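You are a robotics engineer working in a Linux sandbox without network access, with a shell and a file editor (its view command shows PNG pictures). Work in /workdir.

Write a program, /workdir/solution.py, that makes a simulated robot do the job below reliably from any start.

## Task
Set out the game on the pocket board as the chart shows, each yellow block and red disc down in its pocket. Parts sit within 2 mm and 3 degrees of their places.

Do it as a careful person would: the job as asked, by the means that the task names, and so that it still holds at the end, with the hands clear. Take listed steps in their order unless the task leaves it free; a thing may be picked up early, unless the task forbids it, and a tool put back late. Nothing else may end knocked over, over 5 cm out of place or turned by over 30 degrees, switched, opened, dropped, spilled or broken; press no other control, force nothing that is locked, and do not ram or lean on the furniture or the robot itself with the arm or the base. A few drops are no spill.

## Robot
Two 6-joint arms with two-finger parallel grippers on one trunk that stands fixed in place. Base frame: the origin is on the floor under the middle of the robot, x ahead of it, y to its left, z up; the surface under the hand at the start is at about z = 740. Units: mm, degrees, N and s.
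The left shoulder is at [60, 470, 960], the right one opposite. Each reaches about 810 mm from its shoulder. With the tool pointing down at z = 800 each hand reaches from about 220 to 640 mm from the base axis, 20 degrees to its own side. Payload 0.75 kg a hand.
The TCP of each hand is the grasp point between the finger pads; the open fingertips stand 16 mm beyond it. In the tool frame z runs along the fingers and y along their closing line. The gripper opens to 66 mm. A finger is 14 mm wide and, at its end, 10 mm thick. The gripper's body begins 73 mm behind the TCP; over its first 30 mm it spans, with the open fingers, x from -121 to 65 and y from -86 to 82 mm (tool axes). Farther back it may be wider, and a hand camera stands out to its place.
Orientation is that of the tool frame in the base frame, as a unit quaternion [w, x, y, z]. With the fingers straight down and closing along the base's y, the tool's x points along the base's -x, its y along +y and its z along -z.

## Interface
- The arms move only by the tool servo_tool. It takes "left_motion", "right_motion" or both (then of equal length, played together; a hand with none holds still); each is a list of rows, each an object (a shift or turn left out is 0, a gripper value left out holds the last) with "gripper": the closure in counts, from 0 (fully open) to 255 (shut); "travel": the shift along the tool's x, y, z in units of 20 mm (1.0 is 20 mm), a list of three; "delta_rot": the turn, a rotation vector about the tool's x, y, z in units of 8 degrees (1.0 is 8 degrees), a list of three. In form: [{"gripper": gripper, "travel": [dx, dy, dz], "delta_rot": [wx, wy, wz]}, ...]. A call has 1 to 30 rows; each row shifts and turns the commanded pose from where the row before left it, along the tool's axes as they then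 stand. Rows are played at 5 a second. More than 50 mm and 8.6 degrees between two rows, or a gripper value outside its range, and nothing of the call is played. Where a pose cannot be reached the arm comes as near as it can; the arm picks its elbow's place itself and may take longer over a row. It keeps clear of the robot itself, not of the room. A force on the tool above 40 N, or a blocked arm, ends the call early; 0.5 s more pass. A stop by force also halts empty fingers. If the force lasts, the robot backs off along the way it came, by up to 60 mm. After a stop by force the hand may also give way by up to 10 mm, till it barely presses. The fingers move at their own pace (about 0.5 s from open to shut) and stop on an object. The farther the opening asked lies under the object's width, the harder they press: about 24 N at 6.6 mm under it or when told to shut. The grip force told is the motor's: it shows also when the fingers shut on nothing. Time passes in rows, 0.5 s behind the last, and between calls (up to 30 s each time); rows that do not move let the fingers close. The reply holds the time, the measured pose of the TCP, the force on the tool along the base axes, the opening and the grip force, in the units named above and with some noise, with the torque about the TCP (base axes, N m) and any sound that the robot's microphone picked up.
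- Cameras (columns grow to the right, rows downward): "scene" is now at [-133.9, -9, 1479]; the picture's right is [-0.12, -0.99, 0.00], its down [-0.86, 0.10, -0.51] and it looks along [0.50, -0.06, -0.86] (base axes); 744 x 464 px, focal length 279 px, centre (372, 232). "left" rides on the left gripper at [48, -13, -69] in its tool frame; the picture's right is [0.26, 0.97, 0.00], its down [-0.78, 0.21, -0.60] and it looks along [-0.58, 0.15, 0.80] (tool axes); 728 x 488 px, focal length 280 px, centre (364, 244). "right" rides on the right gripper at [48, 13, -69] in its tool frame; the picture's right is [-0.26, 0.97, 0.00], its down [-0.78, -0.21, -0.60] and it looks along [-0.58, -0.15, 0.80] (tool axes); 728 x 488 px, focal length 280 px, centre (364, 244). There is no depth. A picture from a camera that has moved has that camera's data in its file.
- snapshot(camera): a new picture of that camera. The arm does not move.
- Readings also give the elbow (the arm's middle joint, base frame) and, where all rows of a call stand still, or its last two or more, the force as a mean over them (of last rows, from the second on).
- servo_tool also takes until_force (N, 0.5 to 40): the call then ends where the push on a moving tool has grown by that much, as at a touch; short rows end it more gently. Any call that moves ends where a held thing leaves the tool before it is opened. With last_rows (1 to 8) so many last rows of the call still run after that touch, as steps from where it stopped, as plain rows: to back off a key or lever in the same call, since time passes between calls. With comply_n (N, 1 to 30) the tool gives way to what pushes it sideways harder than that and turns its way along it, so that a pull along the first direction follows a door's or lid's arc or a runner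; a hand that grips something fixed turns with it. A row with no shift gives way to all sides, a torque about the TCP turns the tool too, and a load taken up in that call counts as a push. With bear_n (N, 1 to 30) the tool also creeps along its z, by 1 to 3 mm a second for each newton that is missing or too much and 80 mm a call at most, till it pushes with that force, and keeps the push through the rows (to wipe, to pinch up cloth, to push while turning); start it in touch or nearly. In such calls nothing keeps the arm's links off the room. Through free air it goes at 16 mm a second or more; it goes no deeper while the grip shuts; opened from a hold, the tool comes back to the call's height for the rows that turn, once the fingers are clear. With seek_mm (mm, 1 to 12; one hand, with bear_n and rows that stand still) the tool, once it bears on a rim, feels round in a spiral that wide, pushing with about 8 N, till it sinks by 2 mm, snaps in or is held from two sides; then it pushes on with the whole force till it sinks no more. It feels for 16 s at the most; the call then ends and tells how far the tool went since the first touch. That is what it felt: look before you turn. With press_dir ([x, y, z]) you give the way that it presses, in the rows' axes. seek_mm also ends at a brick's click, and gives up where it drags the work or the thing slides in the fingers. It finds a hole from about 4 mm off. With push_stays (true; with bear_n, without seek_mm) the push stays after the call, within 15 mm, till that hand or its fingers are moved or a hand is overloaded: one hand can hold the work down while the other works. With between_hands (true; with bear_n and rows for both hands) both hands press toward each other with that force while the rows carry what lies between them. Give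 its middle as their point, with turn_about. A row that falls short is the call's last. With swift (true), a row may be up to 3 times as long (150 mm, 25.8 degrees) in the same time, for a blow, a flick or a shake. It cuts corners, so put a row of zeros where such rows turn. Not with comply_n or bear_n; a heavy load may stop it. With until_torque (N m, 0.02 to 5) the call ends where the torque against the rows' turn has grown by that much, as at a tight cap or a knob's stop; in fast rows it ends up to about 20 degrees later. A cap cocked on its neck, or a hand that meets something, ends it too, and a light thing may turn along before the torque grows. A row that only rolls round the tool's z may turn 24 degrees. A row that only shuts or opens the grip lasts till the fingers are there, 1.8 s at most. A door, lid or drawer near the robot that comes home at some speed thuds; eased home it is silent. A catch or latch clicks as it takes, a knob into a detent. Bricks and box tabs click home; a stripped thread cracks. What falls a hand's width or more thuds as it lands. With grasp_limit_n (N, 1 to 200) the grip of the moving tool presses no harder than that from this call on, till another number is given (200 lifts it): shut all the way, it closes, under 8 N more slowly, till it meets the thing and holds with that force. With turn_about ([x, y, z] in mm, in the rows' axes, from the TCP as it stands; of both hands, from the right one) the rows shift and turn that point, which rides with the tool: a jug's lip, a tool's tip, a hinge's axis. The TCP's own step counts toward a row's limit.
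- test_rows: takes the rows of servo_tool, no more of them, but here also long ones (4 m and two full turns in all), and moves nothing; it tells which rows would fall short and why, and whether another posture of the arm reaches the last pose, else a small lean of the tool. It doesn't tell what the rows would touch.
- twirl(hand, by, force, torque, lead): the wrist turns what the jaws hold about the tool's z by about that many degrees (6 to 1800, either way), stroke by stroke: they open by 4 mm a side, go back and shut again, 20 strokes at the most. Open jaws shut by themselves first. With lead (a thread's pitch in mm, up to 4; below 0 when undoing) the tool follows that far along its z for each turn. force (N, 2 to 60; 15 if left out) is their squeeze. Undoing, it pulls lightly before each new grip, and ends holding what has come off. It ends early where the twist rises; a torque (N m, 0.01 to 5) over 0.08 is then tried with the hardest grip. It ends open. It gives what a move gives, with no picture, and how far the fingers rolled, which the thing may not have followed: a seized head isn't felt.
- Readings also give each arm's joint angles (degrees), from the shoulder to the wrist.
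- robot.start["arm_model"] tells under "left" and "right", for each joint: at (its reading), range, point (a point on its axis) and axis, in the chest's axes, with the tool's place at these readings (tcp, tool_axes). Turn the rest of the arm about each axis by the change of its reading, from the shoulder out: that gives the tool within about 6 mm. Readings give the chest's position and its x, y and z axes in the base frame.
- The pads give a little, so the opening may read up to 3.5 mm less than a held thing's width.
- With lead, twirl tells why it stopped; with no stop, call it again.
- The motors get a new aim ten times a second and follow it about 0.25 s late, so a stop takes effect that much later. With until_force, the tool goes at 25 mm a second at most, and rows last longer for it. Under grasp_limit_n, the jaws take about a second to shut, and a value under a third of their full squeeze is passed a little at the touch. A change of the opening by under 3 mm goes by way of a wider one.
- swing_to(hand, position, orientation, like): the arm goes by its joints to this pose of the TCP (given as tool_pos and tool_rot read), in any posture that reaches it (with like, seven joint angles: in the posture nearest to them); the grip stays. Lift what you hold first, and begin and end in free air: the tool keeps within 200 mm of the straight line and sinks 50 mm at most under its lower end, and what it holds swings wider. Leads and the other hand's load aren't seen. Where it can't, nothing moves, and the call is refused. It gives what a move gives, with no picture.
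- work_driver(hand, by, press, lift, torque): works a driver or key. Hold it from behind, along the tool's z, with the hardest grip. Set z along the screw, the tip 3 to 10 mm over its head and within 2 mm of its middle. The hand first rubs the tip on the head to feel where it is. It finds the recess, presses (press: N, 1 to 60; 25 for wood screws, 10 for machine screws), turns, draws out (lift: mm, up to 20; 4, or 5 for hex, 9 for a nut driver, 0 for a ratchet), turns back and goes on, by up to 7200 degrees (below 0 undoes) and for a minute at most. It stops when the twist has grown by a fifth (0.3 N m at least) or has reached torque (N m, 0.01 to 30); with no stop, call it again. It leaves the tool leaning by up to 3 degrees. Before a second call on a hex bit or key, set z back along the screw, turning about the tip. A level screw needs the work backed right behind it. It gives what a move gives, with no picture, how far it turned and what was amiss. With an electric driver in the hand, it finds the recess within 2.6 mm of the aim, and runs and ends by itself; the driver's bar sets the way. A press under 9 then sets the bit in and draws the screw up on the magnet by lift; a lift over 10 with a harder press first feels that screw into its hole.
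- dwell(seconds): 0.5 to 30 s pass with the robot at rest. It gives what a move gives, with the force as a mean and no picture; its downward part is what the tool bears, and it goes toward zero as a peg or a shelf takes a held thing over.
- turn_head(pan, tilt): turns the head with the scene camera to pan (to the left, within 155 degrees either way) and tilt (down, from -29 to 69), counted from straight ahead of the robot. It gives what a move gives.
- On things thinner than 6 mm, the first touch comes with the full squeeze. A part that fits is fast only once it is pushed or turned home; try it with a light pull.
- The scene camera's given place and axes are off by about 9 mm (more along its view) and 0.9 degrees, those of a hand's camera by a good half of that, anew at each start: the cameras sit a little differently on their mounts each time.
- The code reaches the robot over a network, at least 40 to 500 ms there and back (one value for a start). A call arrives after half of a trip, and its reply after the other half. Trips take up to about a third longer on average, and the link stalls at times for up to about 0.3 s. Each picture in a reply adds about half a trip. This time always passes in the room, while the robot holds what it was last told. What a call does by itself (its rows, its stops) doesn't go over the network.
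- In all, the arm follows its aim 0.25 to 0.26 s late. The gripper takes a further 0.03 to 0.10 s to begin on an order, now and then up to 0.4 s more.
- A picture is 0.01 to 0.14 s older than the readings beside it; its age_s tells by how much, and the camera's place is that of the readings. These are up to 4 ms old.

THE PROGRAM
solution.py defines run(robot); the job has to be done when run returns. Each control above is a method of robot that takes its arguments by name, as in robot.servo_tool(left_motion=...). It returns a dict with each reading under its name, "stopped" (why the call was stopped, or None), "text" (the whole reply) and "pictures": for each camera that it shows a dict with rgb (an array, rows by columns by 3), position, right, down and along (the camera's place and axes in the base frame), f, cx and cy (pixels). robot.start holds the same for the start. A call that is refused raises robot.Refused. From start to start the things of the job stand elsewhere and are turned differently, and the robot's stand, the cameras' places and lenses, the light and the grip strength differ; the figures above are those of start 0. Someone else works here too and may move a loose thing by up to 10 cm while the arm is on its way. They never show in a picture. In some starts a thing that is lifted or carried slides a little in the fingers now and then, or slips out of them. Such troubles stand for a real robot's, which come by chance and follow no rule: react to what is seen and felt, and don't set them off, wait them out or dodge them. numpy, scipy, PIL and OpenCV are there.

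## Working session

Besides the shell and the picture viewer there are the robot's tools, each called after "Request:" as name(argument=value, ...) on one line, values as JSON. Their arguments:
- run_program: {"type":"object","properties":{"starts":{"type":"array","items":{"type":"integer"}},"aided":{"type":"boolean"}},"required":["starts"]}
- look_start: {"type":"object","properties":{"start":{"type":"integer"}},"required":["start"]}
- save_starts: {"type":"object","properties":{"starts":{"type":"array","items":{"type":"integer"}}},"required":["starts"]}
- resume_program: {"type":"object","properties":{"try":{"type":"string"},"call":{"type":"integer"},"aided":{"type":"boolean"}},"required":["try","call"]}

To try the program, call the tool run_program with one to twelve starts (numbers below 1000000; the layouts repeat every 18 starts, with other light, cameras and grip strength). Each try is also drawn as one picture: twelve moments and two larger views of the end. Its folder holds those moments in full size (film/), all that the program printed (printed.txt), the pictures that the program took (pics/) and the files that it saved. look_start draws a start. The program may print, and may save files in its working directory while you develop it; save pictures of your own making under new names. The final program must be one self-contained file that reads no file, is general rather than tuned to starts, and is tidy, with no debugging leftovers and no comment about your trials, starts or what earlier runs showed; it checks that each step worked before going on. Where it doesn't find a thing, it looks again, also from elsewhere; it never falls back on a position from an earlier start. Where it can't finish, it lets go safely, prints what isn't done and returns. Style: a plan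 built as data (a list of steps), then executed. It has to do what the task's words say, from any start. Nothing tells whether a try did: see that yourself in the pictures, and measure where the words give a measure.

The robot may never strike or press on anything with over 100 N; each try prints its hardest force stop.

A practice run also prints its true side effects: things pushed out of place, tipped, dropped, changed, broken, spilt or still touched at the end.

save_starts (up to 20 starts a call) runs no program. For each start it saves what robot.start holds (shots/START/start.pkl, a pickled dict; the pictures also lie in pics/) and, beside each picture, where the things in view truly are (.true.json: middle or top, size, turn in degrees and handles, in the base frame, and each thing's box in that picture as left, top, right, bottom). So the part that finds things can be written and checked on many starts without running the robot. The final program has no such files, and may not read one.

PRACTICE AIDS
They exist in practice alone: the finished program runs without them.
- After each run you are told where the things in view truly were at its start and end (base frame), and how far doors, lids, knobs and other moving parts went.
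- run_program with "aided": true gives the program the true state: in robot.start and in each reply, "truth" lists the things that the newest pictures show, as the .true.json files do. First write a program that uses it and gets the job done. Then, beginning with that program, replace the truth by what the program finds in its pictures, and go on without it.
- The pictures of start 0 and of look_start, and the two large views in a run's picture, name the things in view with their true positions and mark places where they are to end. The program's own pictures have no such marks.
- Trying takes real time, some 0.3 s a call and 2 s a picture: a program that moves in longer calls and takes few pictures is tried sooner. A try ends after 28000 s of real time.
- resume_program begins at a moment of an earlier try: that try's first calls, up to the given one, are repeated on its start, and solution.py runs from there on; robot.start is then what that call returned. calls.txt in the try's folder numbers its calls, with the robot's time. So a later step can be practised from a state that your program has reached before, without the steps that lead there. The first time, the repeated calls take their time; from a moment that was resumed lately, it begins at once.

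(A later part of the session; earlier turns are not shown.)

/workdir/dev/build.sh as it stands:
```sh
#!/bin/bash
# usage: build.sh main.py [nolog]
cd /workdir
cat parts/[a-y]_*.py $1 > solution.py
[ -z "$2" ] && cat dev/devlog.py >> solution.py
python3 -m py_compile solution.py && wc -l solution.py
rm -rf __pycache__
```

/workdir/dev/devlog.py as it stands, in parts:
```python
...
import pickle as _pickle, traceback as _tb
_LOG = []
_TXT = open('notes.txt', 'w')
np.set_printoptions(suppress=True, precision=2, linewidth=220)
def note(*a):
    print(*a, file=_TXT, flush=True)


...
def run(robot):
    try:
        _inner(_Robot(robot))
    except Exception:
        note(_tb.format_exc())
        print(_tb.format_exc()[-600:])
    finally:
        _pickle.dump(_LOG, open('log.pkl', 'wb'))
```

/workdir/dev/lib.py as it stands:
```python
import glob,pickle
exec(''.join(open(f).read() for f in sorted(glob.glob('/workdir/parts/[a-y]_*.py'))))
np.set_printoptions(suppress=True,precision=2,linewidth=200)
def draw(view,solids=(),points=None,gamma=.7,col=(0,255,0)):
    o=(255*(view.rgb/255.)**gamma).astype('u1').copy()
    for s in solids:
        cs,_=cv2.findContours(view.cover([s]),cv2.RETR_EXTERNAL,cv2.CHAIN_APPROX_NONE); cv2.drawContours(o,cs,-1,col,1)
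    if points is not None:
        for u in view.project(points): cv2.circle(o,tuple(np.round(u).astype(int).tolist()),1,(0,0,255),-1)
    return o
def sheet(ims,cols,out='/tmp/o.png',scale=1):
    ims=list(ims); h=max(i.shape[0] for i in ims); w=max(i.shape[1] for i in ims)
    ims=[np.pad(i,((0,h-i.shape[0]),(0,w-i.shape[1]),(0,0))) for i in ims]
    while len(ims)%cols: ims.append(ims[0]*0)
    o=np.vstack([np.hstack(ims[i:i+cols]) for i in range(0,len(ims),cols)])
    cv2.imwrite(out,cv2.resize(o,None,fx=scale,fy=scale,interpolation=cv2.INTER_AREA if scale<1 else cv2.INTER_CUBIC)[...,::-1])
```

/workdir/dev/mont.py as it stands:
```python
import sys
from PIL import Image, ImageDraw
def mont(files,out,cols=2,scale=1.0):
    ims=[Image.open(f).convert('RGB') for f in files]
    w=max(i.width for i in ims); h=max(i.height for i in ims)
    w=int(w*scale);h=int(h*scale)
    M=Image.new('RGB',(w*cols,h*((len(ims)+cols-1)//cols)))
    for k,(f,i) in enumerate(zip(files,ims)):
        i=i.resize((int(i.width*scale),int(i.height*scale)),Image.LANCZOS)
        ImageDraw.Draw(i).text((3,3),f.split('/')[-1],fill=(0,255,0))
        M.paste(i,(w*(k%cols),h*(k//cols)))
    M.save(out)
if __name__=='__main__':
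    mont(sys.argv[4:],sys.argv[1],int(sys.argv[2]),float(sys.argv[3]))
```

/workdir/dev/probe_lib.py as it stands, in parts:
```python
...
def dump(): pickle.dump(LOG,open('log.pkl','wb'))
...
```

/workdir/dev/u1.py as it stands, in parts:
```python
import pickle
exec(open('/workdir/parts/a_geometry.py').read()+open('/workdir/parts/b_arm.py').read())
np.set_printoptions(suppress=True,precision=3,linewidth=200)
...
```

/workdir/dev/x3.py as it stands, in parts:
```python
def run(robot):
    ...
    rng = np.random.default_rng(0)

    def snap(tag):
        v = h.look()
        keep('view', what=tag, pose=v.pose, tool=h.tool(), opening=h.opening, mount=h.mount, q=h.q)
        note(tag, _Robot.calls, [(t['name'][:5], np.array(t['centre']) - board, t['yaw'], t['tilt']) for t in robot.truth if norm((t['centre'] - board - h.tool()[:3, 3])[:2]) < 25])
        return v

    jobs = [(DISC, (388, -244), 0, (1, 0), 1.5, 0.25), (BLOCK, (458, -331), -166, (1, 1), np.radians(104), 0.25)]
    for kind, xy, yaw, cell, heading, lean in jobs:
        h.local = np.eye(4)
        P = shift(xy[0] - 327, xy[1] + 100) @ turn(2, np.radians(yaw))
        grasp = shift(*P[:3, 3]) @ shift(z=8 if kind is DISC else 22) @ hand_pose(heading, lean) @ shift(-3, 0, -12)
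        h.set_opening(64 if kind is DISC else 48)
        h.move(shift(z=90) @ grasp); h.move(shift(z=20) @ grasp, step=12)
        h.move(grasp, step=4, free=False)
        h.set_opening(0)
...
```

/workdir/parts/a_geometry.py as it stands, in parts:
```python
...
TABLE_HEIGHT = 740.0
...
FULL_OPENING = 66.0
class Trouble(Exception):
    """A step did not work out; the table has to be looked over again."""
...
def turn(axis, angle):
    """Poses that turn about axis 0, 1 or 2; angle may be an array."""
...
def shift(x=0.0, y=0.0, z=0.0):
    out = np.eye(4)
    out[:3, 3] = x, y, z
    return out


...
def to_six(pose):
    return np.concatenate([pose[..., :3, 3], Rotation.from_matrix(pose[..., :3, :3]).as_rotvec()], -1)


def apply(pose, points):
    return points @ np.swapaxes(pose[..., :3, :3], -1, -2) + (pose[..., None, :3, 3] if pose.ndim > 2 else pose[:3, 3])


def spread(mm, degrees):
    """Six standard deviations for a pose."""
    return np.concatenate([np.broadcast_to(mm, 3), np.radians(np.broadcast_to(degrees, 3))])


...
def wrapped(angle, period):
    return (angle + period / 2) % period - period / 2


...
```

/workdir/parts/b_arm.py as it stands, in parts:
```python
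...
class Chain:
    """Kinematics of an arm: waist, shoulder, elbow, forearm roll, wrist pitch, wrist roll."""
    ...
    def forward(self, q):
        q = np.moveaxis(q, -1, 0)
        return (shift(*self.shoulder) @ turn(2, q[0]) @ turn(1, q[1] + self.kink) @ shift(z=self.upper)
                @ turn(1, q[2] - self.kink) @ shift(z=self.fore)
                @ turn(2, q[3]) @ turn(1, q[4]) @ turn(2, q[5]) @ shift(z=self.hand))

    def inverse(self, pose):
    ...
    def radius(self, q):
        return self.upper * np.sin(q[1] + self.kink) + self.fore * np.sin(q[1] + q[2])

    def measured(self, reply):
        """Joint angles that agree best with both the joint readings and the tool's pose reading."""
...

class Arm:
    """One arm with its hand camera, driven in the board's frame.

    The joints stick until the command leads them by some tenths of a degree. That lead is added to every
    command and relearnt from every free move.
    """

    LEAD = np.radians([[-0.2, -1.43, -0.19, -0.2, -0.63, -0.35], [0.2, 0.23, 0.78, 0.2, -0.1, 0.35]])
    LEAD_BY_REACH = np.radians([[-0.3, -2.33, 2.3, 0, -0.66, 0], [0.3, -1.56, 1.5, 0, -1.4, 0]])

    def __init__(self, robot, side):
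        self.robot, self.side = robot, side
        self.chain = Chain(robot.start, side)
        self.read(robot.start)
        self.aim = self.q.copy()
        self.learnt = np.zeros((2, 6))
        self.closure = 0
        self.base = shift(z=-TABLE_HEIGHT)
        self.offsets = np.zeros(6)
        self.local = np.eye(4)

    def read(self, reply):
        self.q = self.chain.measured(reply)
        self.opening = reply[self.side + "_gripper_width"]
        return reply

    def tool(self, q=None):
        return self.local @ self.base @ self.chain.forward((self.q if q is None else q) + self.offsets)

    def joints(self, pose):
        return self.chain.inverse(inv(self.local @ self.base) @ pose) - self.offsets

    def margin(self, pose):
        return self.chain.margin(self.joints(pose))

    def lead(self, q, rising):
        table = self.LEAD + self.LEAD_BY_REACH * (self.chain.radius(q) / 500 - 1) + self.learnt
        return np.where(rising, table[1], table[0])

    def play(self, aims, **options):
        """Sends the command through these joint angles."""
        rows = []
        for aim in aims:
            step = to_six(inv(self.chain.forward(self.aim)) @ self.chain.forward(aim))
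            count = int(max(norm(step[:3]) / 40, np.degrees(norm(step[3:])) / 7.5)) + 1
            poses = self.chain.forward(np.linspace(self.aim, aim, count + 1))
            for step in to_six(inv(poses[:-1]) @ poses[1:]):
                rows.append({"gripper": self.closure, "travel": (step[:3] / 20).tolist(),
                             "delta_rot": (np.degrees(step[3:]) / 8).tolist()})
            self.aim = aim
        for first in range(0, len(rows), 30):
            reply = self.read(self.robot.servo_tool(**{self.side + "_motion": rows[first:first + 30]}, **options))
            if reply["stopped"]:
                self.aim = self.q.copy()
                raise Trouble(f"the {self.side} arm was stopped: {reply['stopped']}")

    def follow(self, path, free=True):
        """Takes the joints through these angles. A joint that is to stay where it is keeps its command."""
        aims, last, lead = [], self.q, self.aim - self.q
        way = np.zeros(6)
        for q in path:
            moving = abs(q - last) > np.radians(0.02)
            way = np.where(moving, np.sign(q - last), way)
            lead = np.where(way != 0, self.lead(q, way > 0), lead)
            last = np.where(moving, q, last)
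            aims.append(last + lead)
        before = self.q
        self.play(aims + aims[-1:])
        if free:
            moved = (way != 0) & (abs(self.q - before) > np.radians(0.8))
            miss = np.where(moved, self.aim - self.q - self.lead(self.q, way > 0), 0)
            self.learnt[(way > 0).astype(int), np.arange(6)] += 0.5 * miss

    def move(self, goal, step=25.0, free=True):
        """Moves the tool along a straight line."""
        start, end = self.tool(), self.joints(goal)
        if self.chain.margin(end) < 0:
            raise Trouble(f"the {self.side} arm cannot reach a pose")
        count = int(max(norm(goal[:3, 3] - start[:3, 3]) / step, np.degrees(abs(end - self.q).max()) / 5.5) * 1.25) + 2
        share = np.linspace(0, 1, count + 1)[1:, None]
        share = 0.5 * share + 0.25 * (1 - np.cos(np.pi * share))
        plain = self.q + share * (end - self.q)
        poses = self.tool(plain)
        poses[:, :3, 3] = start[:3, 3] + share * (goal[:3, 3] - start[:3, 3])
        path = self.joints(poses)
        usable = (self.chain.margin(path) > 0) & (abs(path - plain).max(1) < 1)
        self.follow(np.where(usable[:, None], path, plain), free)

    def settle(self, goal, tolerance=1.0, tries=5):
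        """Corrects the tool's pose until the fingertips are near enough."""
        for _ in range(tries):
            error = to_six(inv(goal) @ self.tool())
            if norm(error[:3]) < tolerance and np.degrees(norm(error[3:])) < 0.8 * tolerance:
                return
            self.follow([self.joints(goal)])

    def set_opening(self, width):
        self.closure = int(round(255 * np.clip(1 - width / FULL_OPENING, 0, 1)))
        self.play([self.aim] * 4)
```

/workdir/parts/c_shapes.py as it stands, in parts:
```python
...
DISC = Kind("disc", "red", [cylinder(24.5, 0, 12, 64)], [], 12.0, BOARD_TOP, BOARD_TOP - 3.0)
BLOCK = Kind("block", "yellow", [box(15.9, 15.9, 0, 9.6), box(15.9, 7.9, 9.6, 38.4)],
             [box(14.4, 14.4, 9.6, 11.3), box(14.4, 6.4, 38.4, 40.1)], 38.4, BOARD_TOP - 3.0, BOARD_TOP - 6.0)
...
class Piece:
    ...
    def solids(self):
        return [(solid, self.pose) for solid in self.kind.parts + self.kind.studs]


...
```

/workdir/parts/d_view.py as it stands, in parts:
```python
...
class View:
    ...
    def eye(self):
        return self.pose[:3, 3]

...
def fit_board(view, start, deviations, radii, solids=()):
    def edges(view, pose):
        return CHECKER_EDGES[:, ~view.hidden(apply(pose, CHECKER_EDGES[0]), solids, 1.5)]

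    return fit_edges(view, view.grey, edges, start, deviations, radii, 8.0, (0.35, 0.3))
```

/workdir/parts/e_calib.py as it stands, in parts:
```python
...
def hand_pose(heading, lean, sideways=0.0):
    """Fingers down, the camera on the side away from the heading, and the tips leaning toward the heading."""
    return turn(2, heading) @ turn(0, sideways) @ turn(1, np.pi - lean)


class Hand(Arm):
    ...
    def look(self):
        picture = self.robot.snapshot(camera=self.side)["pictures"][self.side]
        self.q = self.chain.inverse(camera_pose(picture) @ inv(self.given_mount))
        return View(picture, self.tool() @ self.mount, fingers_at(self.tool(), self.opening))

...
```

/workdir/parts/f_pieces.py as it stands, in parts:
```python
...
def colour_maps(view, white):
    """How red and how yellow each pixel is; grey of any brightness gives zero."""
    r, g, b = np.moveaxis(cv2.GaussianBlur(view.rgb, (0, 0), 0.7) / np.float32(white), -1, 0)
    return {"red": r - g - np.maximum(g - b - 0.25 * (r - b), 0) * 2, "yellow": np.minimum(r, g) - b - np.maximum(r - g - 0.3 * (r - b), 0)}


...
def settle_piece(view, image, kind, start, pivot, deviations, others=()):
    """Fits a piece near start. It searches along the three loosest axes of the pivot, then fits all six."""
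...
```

```bash
cd /workdir; cat runs/010_start0/notes.txt | sed 's/array//g; s/np.float64//g'
```

```text
over 25 [('thick', ([61., -2., 24.]), 50.0, 0)]
fit 167 240 216 [-1.15 -1.51 17.61 -0.66  0.45  0.06] moved in hand [-0.81  1.73 -0.53 -0.39  0.27 -0.02]
peck 0 off [0. 0.] above [ 2.23  1.74 17.6 ] down [ 1.99  1.73 12.1 ] F [-1.4 -2.6 11.9]
peck 1 off [-0.89 -0.69] above [-2.08 -3.05 14.07] down [-0.96 -1.03 11.14] F [-3.5 -4.4 12.5]
peck 2 off [-0.06  0.53] above [ 0.58  0.11 15.71] down [ 0.78  0.9  11.34] F [ -7.8 -10.3  15.6]
peck 3 off [-0.29  0.49] above [ 1.64  1.71 16.61] down [ 1.54  1.9  11.54] F [-4.5 -4.4 12.5]
peck 4 off [-0.95 -0.2 ] above [-1.07 -0.26 14.36] down [-0.57 -0.2  11.03] F [-2.7 -4.6 13.5]
peck 5 off [-0.52 -0.1 ] above [-0.5  -0.   15.63] down [-0.15  0.45 11.19] F [-3.8 -4.  12.5]
peck 6 off [-0.32 -0.09] above [-0.08  0.04 15.15] down [ 1.17  1.33 11.1 ] F [-6.2 -8.  14.1]
peck 7 off [-0.28 -0.11] above [-0.64 -1.07 14.95] down [ 1.51  0.73 11.3 ] F [-5.9 -6.4 10.6]
peck 8 off [-0.03  0.32] above [-0.91 -0.07 14.32] down [ 1.16  1.47 11.06] F [-7.5 -8.7 12.9]
peck 9 off [0.34 0.34] above [-0.22  0.64 15.83] down [ 0.4   1.7  11.21] F [-1.4 -3.7 13.4]
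over 56 [('thick', ([63.,  0., 18.]), 51.0, 3)]
fit 161 243 218 [ 1.27 -0.24 11.71 -2.97 -0.54  0.53] moved in hand [ 0.1  -0.57  0.67 -3.45 -0.41  0.05]
slide (([-2.52, -2.53, 12.78]), (9.6)) (([-0.34,  0.28, 12.24]), (8.7)) (([-0.28,  0.47, 12.25]), (9.0)) (([-0.1 ,  0.51, 12.16]), (8.3)) (([ 0.04,  0.56, 12.17]), (7.3)) (([ 0.06,  0.54, 12.16]), (9.2)) (([ 0.1 ,  0.53, 12.14]), (10.0))
slide (([ 0.07,  2.93, 12.13]), (6.0)) (([ 0.3 ,  2.87, 12.14]), (8.1)) (([ 0.21,  2.85, 12.07]), (8.9)) (([ 0.21,  2.81, 12.34]), (4.7)) (([ 0.06,  2.02, 12.12]), (4.6)) (([-0.42,  1.6 , 12.34]), (3.9)) (([-0.84,  0.56, 12.26]), (3.8))
slide (([ 4.2 ,  3.02, 13.12]), (1.3)) (([ 4.07,  4.43, 12.59]), (4.6)) (([ 0.65,  1.33, 12.34]), (3.1)) (([ 0.56,  1.08, 12.54]), (1.9)) (([-1.21,  0.54, 12.64]), (2.5)) (([-1.4 ,  0.54, 12.71]), (3.0)) (([-1.49,  0.45, 12.8 ]), (2.1))
slide (([ 4.45,  4.26, 12.59]), (3.9)) (([ 5.02,  4.91, 12.49]), (5.1)) (([-0.06,  0.77, 12.64]), (3.2)) (([-0.58,  0.71, 12.65]), (1.8)) (([-1.07,  0.52, 12.63]), (1.6)) (([-1.25,  0.53, 12.71]), (1.6)) (([-1.27,  0.42, 12.76]), (3.4))
slide (([ 1.11, -2.25, 12.59]), (7.3)) (([ 1.17, -2.11, 12.59]), (8.8)) (([ 1.14, -1.82, 12.6 ]), (7.3)) (([ 1.32, -1.55, 12.78]), (10.0)) (([ 0.04,  0.32, 12.63]), (6.4)) (([-0.43,  0.77, 12.21]), (8.6)) (([-0.34,  0.77, 12.22]), (9.4))
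slide (([ 3.09, -1.12, 12.57]), (7.9)) (([ 3.33, -0.87, 12.46]), (11.4)) (([ 3.22, -0.77, 12.48]), (9.0)) (([ 1.75, -0.29, 12.31]), (8.0)) (([ 1.19, -0.18, 12.2 ]), (8.9)) (([ 1.16, -0.3 , 12.23]), (8.8)) (([ 1.13, -0.56, 12.21]), (6.9))
slide (([-2.03, -2.6 , 12.66]), (6.0)) (([-1.18, -1.07, 12.3 ]), (9.8)) (([ 0.33,  0.07, 12.14]), (10.1)) (([ 0.47,  0.16, 12.14]), (8.7)) (([ 0.47,  0.25, 12.15]), (10.7)) (([ 0.47,  0.33, 12.1 ]), (11.6)) (([ 0.46,  0.2 , 12.12]), (9.2))
over 114 [('thick', ([60.,  0., 27.]), 51.0, 2)]
fit 162 243 214 [-1.59  0.18 19.93 -1.92  0.55  0.27] moved in hand [-0.08 -0.31  0.3  -1.9   0.39 -0.02]
seek [ 1.17 -1.57 14.91] [-1.39 -3.59 12.39] [2.7 5.7 8.9] 17.400000000000006 None {"right joints allow a turn about the tool's z of": [240.0, -110.0], 'the right tool went since the first touch': [-3.2, -3.6, 0.2]} time_s: 245.1
left_tool_pos: [293.7, 403.3, 1050.4]
left_tool_rot: [-0.003, 0.003, 1.0, -0.003]
left_force: [-0.4, 0.7, 0.7]
left_mean force: [-0.01, -0.09, -0.06]
left_ft_torque: [-0.03, -0.01, 0.03]
left_gripper_width: 65.8
left_finger_force: 0.0
left_joint angles: [15.5, -21.8, 0.0, 113.8, 0.5, 8
over 120 [('thick', ([ 65., -15.,  24.]), 51.0, 3)]
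fit 163 244 230 [  3.37 -15.31  16.58  -3.56   0.29   0.14] moved in hand [-0.01 -0.27 -0.08 -2.8   0.33  0.04]
seek [ 0.03 -3.97 12.52] [13.25 -6.76 12.23] [2.9 3.4 9.5] 15.499999999999972 None {"right joints allow a turn about the tool's z of": [250.0, -100.0], 'the right tool went since the first touch': [12.2, -4.0, -0.4]} 
over 126 [('thick', ([ 55., -14.,  20.]), 52.0, 3)]
fit 210 245 227 [ -7.21 -14.09  12.69  -3.27   1.45   0.06] moved in hand [-0.06 -0.29  0.14 -2.21  0.4   0.03]
seek [  4.73 -14.84  12.49] [ 17.52 -15.34  12.41] [-1.3  1.4  6.9] 16.80000000000001 None {"right joints allow a turn about the tool's z of": [250.0, -100.0], 'the right tool went since the first touch': [12.5, -0.7, -0.2]} 
over 132 [('thick', ([ 63., -11.,  21.]), 52.0, 1)]
fit 162 244 223 [  1.34 -10.92  13.79  -1.12   0.56   0.65] moved in hand [-0.11 -0.02  0.31 -0.05  0.23 -0.02]
seek [ 3.39 -8.75 12.72] [ 10.13 -19.67  12.81] [5.4 6.1 7.5] 15.400000000000034 None {"right joints allow a turn about the tool's z of": [250.0, -90.0], 'the right tool went since the first touch': [6.4, -11.4, -0.1]} 
over 136 [('thick', ([ 73., -22.,  19.]), 50.0, 0)]
fit 149 244 221 [ 10.62 -20.98  12.34  -0.27  -0.05  -1.88] moved in hand [ 0.02 -0.18 -0.02 -1.56 -0.04 -0.04]
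opened 138 [('thick', ([ 73., -22.,  19.]), 50.0, 0)]
left 140 [('thick', ([ 77., -23.,  19.]), 56.0, 0)]
over 150 []
fit 160 98 0 [ 8.89  7.14 10.85 -0.05 -0.57  1.01] moved in hand [-0.  0. -0.  0.  0. -0.]
peck 0 off [0. 0.] above [-2.29  2.66 11.62] down [-3.17  0.27 -0.19] F [-2.8 -2.5  0.3]
peck 1 off [ 0.92 -1.07] above [-2.12  1.    9.92] down [-4.79 -1.96 -1.56] F [-1.5 -2.2  1.9]
peck 2 off [ 1.77 -1.47] above [-1.25 -0.03 10.48] down [-3.47 -1.23  0.14] F [-1.  -2.   1.1]
peck 3 off [ 2.27 -1.46] above [-4.56 -3.77  7.44] down [-6.58 -5.43 -3.57] F [-2.8 -3.9  0.8]
peck 4 off [4.09 0.05] above [-0.26  1.33 11.68] down [-2.02 -0.07 -1.91] F [-0.2 -1.5  1.1]
peck 5 off [ 4.19 -0.48] above [-3.03 -1.68  7.77] down [-1.13 -1.8  -0.71] F [-1.6 -1.3  0.5]
peck 6 off [5.4  0.19] above [-0.74 -0.41  7.89] down [2.35 2.43 1.59] F [-0.8 -0.9  0.4]
peck 7 off [5.7  0.36] above [ 3.71  4.92 14.17] down [1.36 4.4  3.03] F [0.6 0.8 0.5]
Traceback (most recent call last):
  File "solution.py", line 767, in run
    _inner(_Robot(robot))
    ~~~~~~^^^^^^^^^^^^^^^
  File "solution.py", line 685, in run
    runup(off, mouth + 2.5); e1 = err()
    ~~~~~^^^^^^^^^^^^^^^^^^
  File "solution.py", line 681, in runup
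    h.move(at(mouth + 14, o + np.([3, -3])), step=8)
    ~~~~~~^^^^^^^^^^^^^^^^^^^^^^^^^^^^^^^^^^^^^^^^^^^^^^^
  File "solution.py", line 225, in move
    self.follow(np.where(usable[:, None], path, plain), free)
    ~~~~~~~~~~~^^^^^^^^^^^^^^^^^^^^^^^^^^^^^^^^^^^^^^^^^^^^^^
  File "solution.py", line 206, in follow
    self.play(aims + aims[-1:])
    ~~~~~~~~~^^^^^^^^^^^^^^^^^^
  File "solution.py", line 193, in play
    raise Trouble(f"the {self.side} arm was stopped: {reply['stopped']}")
<run_path>.Trouble: the right arm was stopped: stopped in row 5 (right hand): the force on the tool passed its limit at 40 N (the readings are from after the stop); the commanded pose is now the measured one
```

```bash
cd /workdir; cat > dev/u7.py <<'EOF'
exec(open('/workdir/dev/lib.py').read())
L=pickle.load(open('/workdir/runs/010_start0/log.pkl','rb'))
for d in [d for d in L if d['tag']=='servo_tool'][-32:]:
    r=d['reply']; print(d['call'],r['time_s'],r['right_tool_pos'],r['right_joint angles'],r['right_force'],r['right_gripper_width'],r['stopped'] and r['stopped'][:30])
EOF
python3 dev/u7.py; tail -5 runs/010_start0/calls.txt | cut -c1-1500; python3 dev/mont.py /tmp/o.png 2 1 runs/010_start0/film/11*.png $(ls runs/010_start0/pics/*right.png | sed -n '9p;10p;$p')
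```

```text
143 331.2 [479.0, -342.0, 870.1] [10.6, 22.3, 0.0, 98.0, 16.6, 58.6, -100.7] [-1.7, 0.1, -0.1] 48.2 None
144 334.0 [472.8, -340.5, 796.0] [11.4, 30.0, 0.0, 101.6, 17.7, 48.5, -104.2] [-0.3, 1.3, 0.5] 48.2 None
145 336.9 [467.3, -340.9, 774.6] [11.2, 32.3, 0.0, 103.0, 19.5, 45.5, -105.2] [1.6, 0.2, 1.0] 48.2 None
146 338.8 [466.4, -340.8, 773.6] [11.2, 32.3, 0.0, 103.2, 19.6, 45.3, -105.4] [-0.2, -0.3, 0.7] 0.1 None
147 341.2 [475.2, -344.2, 832.5] [10.9, 26.0, 0.0, 100.0, 16.2, 54.0, -101.1] [0.4, -0.3, -1.8] 0.1 None
148 345.4 [369.4, -56.5, 822.3] [49.1, 35.9, 0.0, 84.6, 13.8, 50.9, -47.7] [-3.5, -2.3, 1.1] 0.1 None
149 347.4 [384.5, -52.8, 784.4] [48.4, 41.2, 0.0, 83.1, 13.9, 45.6, -50.1] [-2.5, -2.6, 0.6] 0.1 None
151 349.3 [393.0, -51.8, 790.3] [47.8, 41.2, 0.0, 81.9, 13.8, 46.1, -49.1] [-2.6, -3.1, 1.0] 0.1 None
152 351.1 [391.3, -45.2, 784.9] [48.3, 42.0, 0.0, 81.6, 14.4, 44.7, -49.3] [-2.6, -2.7, 1.5] 0.1 None
153 353.1 [390.8, -47.3, 773.1] [48.2, 43.3, 0.0, 81.7, 14.5, 44.0, -49.6] [-2.8, -2.5, 0.3] 0.1 None
154 355.0 [395.3, -47.6, 806.9] [47.7, 39.6, 0.0, 81.5, 14.5, 47.0, -49.7] [-0.4, 0.5, -1.6] 0.1 None
155 358.2 [391.7, -46.7, 783.2] [48.2, 42.2, 0.0, 81.5, 14.5, 45.0, -49.3] [-2.7, -2.4, 0.7] 0.1 None
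156 360.2 [389.5, -49.3, 771.7] [48.1, 43.4, 0.0, 81.7, 14.7, 44.6, -49.9] [-1.5, -2.2, 1.9] 0.1 None
157 362.2 [393.3, -49.6, 799.9] [47.6, 40.6, 0.0, 81.0, 14.6, 47.8, -50.0] [-0.7, 0.3, -2.4] 0.1 None
158 364.8 [392.7, -47.5, 783.8] [48.0, 42.4, 0.0, 81.0, 14.4, 45.8, -49.8] [0.7, -0.7, 0.8] 0.1 None
159 366.8 [390.7, -48.5, 773.4] [48.1, 43.3, 0.0, 81.4, 14.4, 44.8, -49.9] [-1.0, -2.0, 1.1] 0.1 None
160 368.6 [394.2, -51.8, 796.8] [47.5, 40.7, 0.0, 81.4, 14.1, 47.3, -49.6] [0.0, 0.5, -2.5] 0.1 None
161 371.1 [389.8, -50.9, 780.7] [47.9, 42.4, 0.0, 81.6, 14.6, 46.1, -49.8] [-0.9, -1.8, 0.6] 0.1 None
162 373.1 [388.0, -52.4, 769.7] [48.0, 43.5, 0.0, 81.9, 14.6, 45.1, -49.8] [-2.8, -3.9, 0.8] 0.1 None
163 375.1 [393.8, -50.2, 793.5] [47.6, 41.6, 0.0, 80.3, 14.1, 48.3, -49.4] [-0.1, 0.2, -2.5] 0.1 None
164 377.1 [393.9, -46.2, 785.0] [47.9, 42.7, 0.0, 80.2, 14.7, 46.5, -49.9] [0.5, -0.9, 0.7] 0.1 None
165 379.3 [392.4, -47.3, 771.4] [48.0, 44.2, 0.0, 80.2, 14.6, 45.6, -49.9] [-0.2, -1.5, 1.1] 0.1 None
166 381.3 [396.4, -49.8, 796.2] [47.5, 41.4, 0.0, 80.2, 14.0, 48.0, -49.9] [-0.2, 1.5, -1.5] 0.1 None
167 383.5 [391.2, -48.5, 781.1] [48.1, 42.9, 0.0, 80.4, 13.9, 46.9, -49.4] [-2.6, -2.7, 2.0] 0.1 None
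168 385.5 [393.3, -49.0, 772.6] [47.8, 44.0, 0.0, 80.4, 14.6, 45.8, -50.0] [-1.6, -1.3, 0.5] 0.1 None
169 387.3 [397.8, -50.3, 793.8] [47.4, 41.9, 0.0, 79.5, 13.8, 48.6, -49.5] [0.1, 0.3, -1.9] 0.1 None
170 389.3 [393.7, -47.3, 781.2] [47.9, 43.4, 0.0, 79.4, 14.2, 47.6, -49.3] [-2.3, -1.9, 1.0] 0.1 None
171 391.1 [396.5, -45.1, 774.9] [47.8, 44.2, 0.0, 79.4, 14.6, 45.8, -50.0] [-0.8, -0.9, 0.4] 0.1 None
172 392.9 [398.6, -47.1, 797.6] [47.4, 41.8, 0.0, 79.1, 14.1, 48.6, -49.9] [2.9, 2.7, -2.3] 0.1 None
173 395.4 [397.6, -42.8, 787.5] [47.8, 43.0, 0.0, 79.1, 14.6, 46.8, -49.9] [1.5, 0.3, 1.2] 0.1 None
174 397.8 [395.6, -43.1, 776.3] [48.0, 44.2, 0.0, 79.2, 14.6, 46.1, -50.0] [0.6, 0.8, 0.5] 0.1 None
175 399.2 [386.4, -55.6, 768.4] [47.7, 43.2, 0.0, 82.9, 15.5, 44.7, -49.9] [-0.3, -0.6, 0.8] 0.1 stopped in row 5 (right hand):
171 391.1 s servo_tool
172 392.9 s servo_tool
173 395.4 s servo_tool
174 397.8 s servo_tool
175 399.2 s servo_tool
```

View /tmp/o.png

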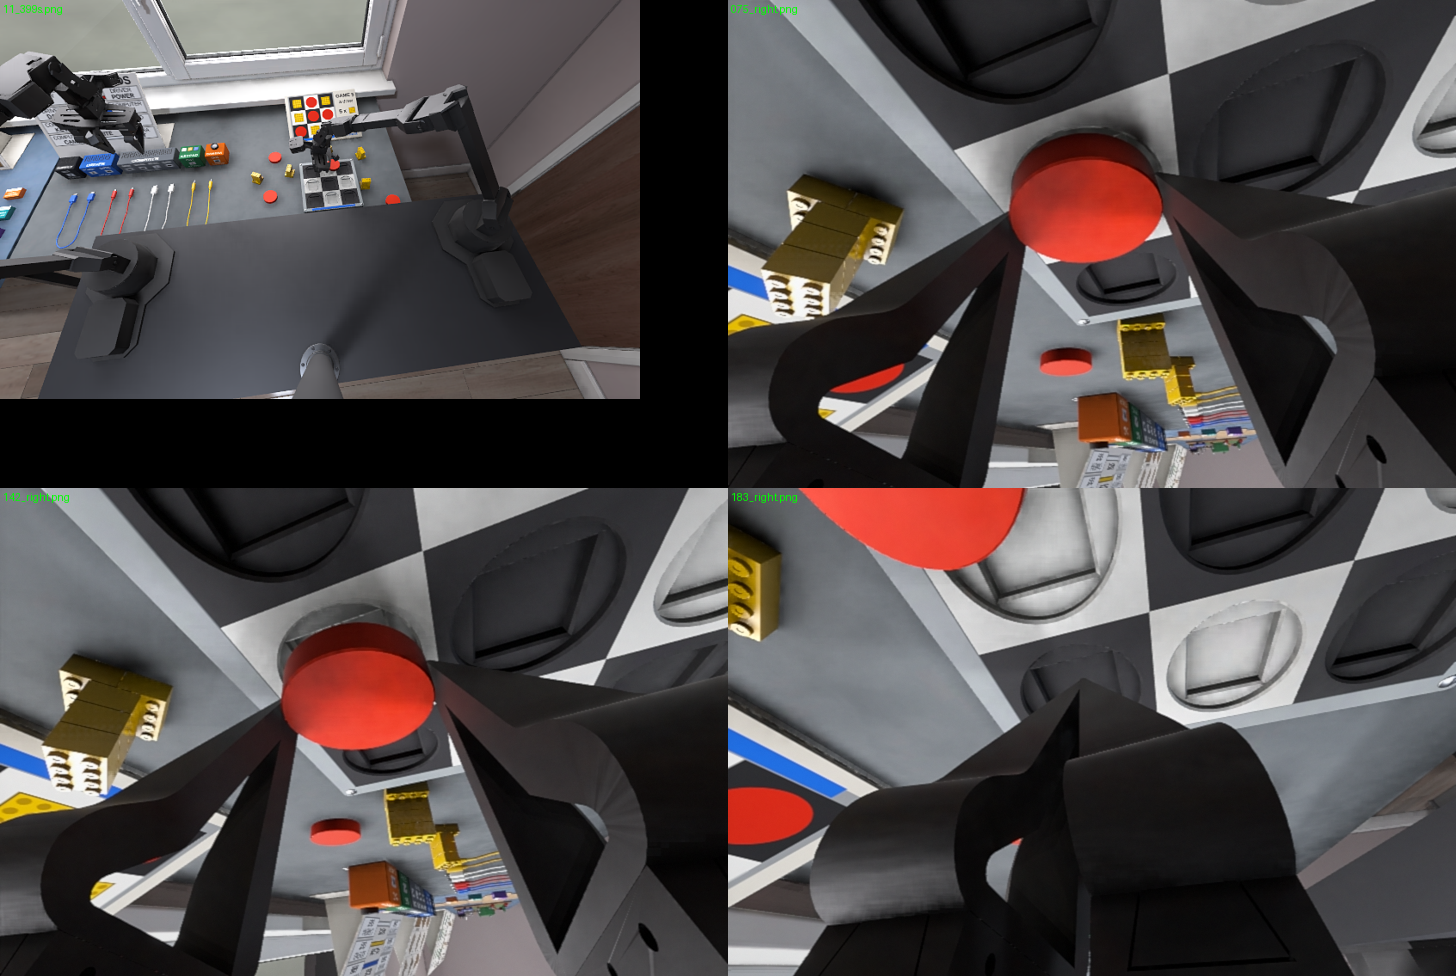

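```bash
cd /workdir; python3 - <<'EOF'
s=open('parts/b_arm.py').read()
a=s.index("class Arm:")
s=s[:a]+'''class Arm:
    """One arm, driven in the board's frame.

    The joints sag, and they stick until the command leads them by some tenths of a degree. That lead is added to
    every command, and what is left over after a free move is learnt.
    """

    SAG = np.radians([[0, -0.6, 0.3, 0, -0.365, 0], [0, -1.95, 1.9, 0, -1.03, 0]])
    FRICTION = np.radians([[0.17, 0.75, 0.35, 0.2, 0.22, 0.3], [0.3, 0.9, 0, 0, 0, 0]])

    def __init__(self, robot, side):
        self.robot, self.side = robot, side
        self.chain = Chain(robot.start, side)
        self.read(robot.start)
        self.aim = self.q.copy()
        self.drift = np.zeros(6)
        self.closure = 0
        self.base = shift(z=-TABLE_HEIGHT)
        self.offsets = np.zeros(6)
        self.local = np.eye(4)

    def read(self, reply):
        self.q = self.chain.measured(reply)
        self.opening = reply[self.side + "_gripper_width"]
        self.force = np.array(reply[self.side + "_force"])
        return reply

    def tool(self, q=None):
        return self.local @ self.base @ self.chain.forward((self.q if q is None else q) + self.offsets)

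    def joints(self, pose):
        return self.chain.inverse(inv(self.local @ self.base) @ pose) - self.offsets

    def margin(self, pose):
        return self.chain.margin(self.joints(pose))

    def lead(self, q, way):
        terms = np.array([1, self.chain.radius(q) / 500 - 1])
        return terms @ self.SAG + self.drift + way * np.maximum(terms @ self.FRICTION, 0.5 * self.FRICTION[0])

    def play(self, aims):
        """Sends the command through these joint angles."""
        rows = []
        for aim in aims:
            step = to_six(inv(self.chain.forward(self.aim)) @ self.chain.forward(aim))
            count = int(max(norm(step[:3]) / 40, np.degrees(norm(step[3:])) / 7.5)) + 1
            poses = self.chain.forward(np.linspace(self.aim, aim, count + 1))
            for step in to_six(inv(poses[:-1]) @ poses[1:]):
                rows.append({"gripper": self.closure, "travel": (step[:3] / 20).tolist(),
                             "delta_rot": (np.degrees(step[3:]) / 8).tolist()})
            self.aim = aim
        for first in range(0, len(rows), 30):
            reply = self.read(self.robot.servo_tool(**{self.side + "_motion": rows[first:first + 30]}))
            if reply["stopped"]:
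                self.aim, self.drift = self.q.copy(), np.zeros(6)
                raise Trouble(f"the {self.side} arm was stopped: {reply['stopped']}")

    def follow(self, path, free=True):
        """Takes the joints through these angles. A joint that is to stay where it is keeps its command."""
        aims, last, way, run = [], self.q, np.zeros(6), np.zeros(6)
        for q in path:
            step = np.where(abs(q - last) > np.radians(0.05), q - last, 0)
            run = np.where(step * way < 0, 0, run) + abs(step)
            way, last = np.where(step != 0, np.sign(step), way), last + step
            aims.append(np.where(way != 0, last + self.lead(q, way), self.aim))
        self.play(aims + aims[-1:])
        MOVES.append((self.side, free, self.aim, self.q, way, run, self.drift.copy(), path[-1]))
        if free:
            lead = self.aim - self.q
            beyond = lead - np.clip(lead, self.lead(self.q, -1), self.lead(self.q, 1))
            self.drift += 0.5 * np.where(run > np.radians(0.4), lead - self.lead(self.q, way), beyond)

    def move(self, goal, step=25.0, free=True):
        """Moves the tool along a straight line."""
        start, end = self.tool(), self.joints(goal)
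        if self.chain.margin(end) < 0:
            raise Trouble(f"the {self.side} arm cannot reach a pose")
        count = int(max(norm(goal[:3, 3] - start[:3, 3]) / step, np.degrees(abs(end - self.q).max()) / 5.5) * 1.25) + 2
        share = np.linspace(0, 1, count + 1)[1:, None]
        share = 0.5 * share + 0.25 * (1 - np.cos(np.pi * share))
        plain = self.q + share * (end - self.q)
        poses = self.tool(plain)
        poses[:, :3, 3] = start[:3, 3] + share * (goal[:3, 3] - start[:3, 3])
        path = self.joints(poses)
        usable = (self.chain.margin(path) > 0) & (abs(path - plain).max(1) < 1)
        self.follow(np.where(usable[:, None], path, plain), free)

    def nudge(self, by):
        """Shifts the command alone, for small steps and for pushing against something."""
        end = self.aim + self.joints(shift(*by) @ self.tool()) - self.q
        self.play(np.linspace(self.aim, end, 4)[1:])

    def relax(self):
        """Takes the command back to where the arm stands, so that it pushes no more."""
        end = self.q + np.clip(self.aim - self.q, self.lead(self.q, -0.4), self.lead(self.q, 0.4))
        self.play(np.linspace(self.aim, end, 4)[1:])

    def set_opening(self, width):
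        self.closure = int(round(255 * np.clip(1 - width / FULL_OPENING, 0, 1)))
        self.play([self.aim] * 4)

'''
open('parts/b_arm.py','w').write(s)
s=open('dev/devlog.py').read()
s=s.replace("_LOG = []","_LOG = []\nMOVES = []").replace("    finally:\n","    finally:\n        _pickle.dump(MOVES, open('moves.pkl', 'wb'))\n")
open('dev/devlog.py','w').write(s)
s=open('dev/x3.py').read()
a=s.index("    jobs = [")
s=s[:a]+'''    jobs = [(DISC, (388, -244), (1, 0), 1.5, 0.25), (BLOCK, (458, -331), (1, 1), None, 0.25), (DISC, (230, -310), (0, 0), np.pi - .5, 0.2), (BLOCK, (309, -227), (-1, -1), None, 0.17)]
    for n, (kind, xy, cell, heading, lean) in enumerate(jobs):
        h.local = np.eye(4)
        h.set_opening(64 if kind is DISC else 48)
        for _ in range(3):
            h.move(shift(xy[0] - 327, xy[1] + 100, 100) @ hand_pose(heading or 1, lean))
            v = h.look()
            t = min([t for t in robot.truth if kind.name in t['name']], key=lambda t: norm(np.array(t['centre'][:2]) - xy))
            if norm(np.array(t['centre'][:2]) - xy) < 3: break
            xy = t['centre'][:2]
        P = shift(xy[0] - 327, xy[1] + 100) @ turn(2, np.radians(t['yaw']))
        if heading is None:
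            heading = 1.5 + wrapped(np.radians(t['yaw']) + (np.pi / 2 if n == 1 else 0) - 1.5, np.pi)
        R = hand_pose(heading, lean)
        grasp = shift(*P[:3, 3]) @ R @ shift(-4, 0, -13)
        grasp[2, 3] += (5 if kind is DISC else 20) - apply(grasp, np.array([[11, 0, 16.], [-3, 0, 16]]))[:, 2].min()
        h.move(shift(z=90) @ grasp); h.move(shift(z=20) @ grasp, step=12)
        h.move(grasp, step=4, free=False)
        note('grasp err', h.tool()[:3, 3] - grasp[:3, 3])
        h.set_opening(0)
        G = inv(h.tool()) @ P
        h.move(shift(z=60) @ h.tool(), step=12)
        C = min([shift(cell[0] * 62, cell[1] * 62) @ turn(2, a) for a in np.arange(4) * np.pi / 2], key=lambda T: abs(h.joints(T @ inv(G))[5]))
        h.move(shift(z=65) @ C @ inv(G))
        h.move(shift(z=20) @ C @ inv(G), step=12)

        def measure(G):
            v = snap('over')
            b = fit_board(v, np.eye(4), spread(1.5, .4), (5, 3, 2, 2), Piece(kind, h.tool() @ G).solids())
            v.pose = inv(b.pose) @ v.pose
            h.local = inv(b.pose) @ h.local
            f = settle_piece(v, colour_maps(v, np.ones(3))[kind.colour], kind, h.tool() @ G, inv(G) @ shift(3, 0, 12), spread((3, 1, 2), (.7, 3, .7)))
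            G2 = inv(h.tool()) @ f.pose
            note('fit', b.agreeing, f.sought, f.agreeing, to_six(inv(C) @ f.pose) / spread(1, 1), 'moved in hand', to_six(inv(h.tool() @ G) @ f.pose) / spread(1, 1), 'tips', apply(inv(G2), np.array([[11, 0, 16.], [-3, 0, 16]]))[:, 2].min())
            return G2
        G = measure(G)
        mouth = 13 if kind is DISC else 9
        err = lambda: (h.tool() @ G)[:3, 3] - C[:3, 3]
        at = lambda z, o=(0, 0): shift(o[0], o[1], z) @ C @ inv(G)
        fmt = lambda: '(%.1f %.1f %.1f|%.0f %.0f %.0f)' % (*err(), *h.force)
        for k in range(8):
            if k:
                h.relax()
                h.move(at(mouth + 10), step=3, free=False)
                h.move(at(mouth + 25, rng.normal(0, 10, 2)), step=8)
                h.move(at(20), step=8)
                if k == 4: G = measure(G)
            line = [fmt()]
            h.move(at(mouth + 2), step=2.5)
            line.append(fmt())
            h.nudge([*-0.6 * err()[:2], -4 - (err()[2] - mouth)])
            line.append(fmt())
            for i in range(8):
                e = err()
                if e[2] < mouth - 2.5: break
                h.nudge([*-e[:2] * min(1.3, 3 / norm(e[:2])), np.clip((h.force[2] - 8) / 3, -2, 1)])
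                line.append(fmt())
            h.nudge([0, 0, -3]); line.append('P' + fmt())
            note(k, *line)
        h.relax(); note('relaxed', fmt())
        G = measure(G)
        h.set_opening(h.opening + 10); note('opened', fmt())
        h.move(shift(z=50) @ h.tool(), step=10)
        snap('left')
        h.move(shift(z=40) @ h.tool())
'''
open('dev/x3.py','w').write(s)
EOF
dev/build.sh dev/x3.py
```

```text
769 solution.py
```

Request:
run_program(starts=[0], aided=true)

```text
start 0: the program ran to its end; ended at 639 s after 395 calls; force stops 0; side effects: none; picture: runs/011_start0/film.png
truly, at the start (base frame, mm): glued block middle [458.0, -331.0, 759.0], turned -166.0 degrees; thick disc middle [388.0, -244.0, 746.0], turned 50.0 degrees; glued block middle [381.0, 162.0, 759.0], turned 64.0 degrees; glued block middle [487.0, -113.0, 759.0], turned 36.0 degrees; thick disc middle [230.0, -310.0, 746.0], turned 17.0 degrees; thick disc middle [477.0, 95.0, 746.0], turned -68.0 degrees; thick disc middle [301.0, 117.0, 746.0], turned 173.0 degrees; glued block middle [309.0, -227.0, 759.0], turned 87.0 degrees; glued block middle [396.0, 43.0, 759.0], turned -17.0 degrees; game chart middle [646.0, -114.0, 786.0], turned -88.0 degrees; yellow plug middle [381.0, 335.0, 746.0], turned -90.0 degrees; yellow lead middle [271.0, 365.0, 743.0]; yellow plug middle [381.0, 395.0, 746.0], turned -90.0 degrees
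truly, at the end (base frame, mm): glued block middle [389.0, -37.0, 763.0], turned -180.0 degrees; thick disc middle [390.0, -100.0, 755.0], turned 1.0 degrees; glued block middle [381.0, 162.0, 759.0], turned 64.0 degrees; glued block middle [487.0, -113.0, 759.0], turned 36.0 degrees; thick disc middle [328.0, -99.0, 755.0], turned -90.0 degrees; thick disc middle [477.0, 95.0, 746.0], turned -68.0 degrees; thick disc middle [301.0, 117.0, 746.0], turned 173.0 degrees; glued block middle [265.0, -162.0, 766.0], turned 90.0 degrees; glued block middle [396.0, 43.0, 759.0], turned -17.0 degrees; yellow lead middle [271.0, 365.0, 743.0]; yellow plug middle [381.0, 395.0, 746.0], turned -90.0 degrees; yellow plug middle [381.0, 335.0, 746.0], turned -90.0 degrees; game chart middle [646.0, -114.0, 786.0], turned -88.0 degrees
```

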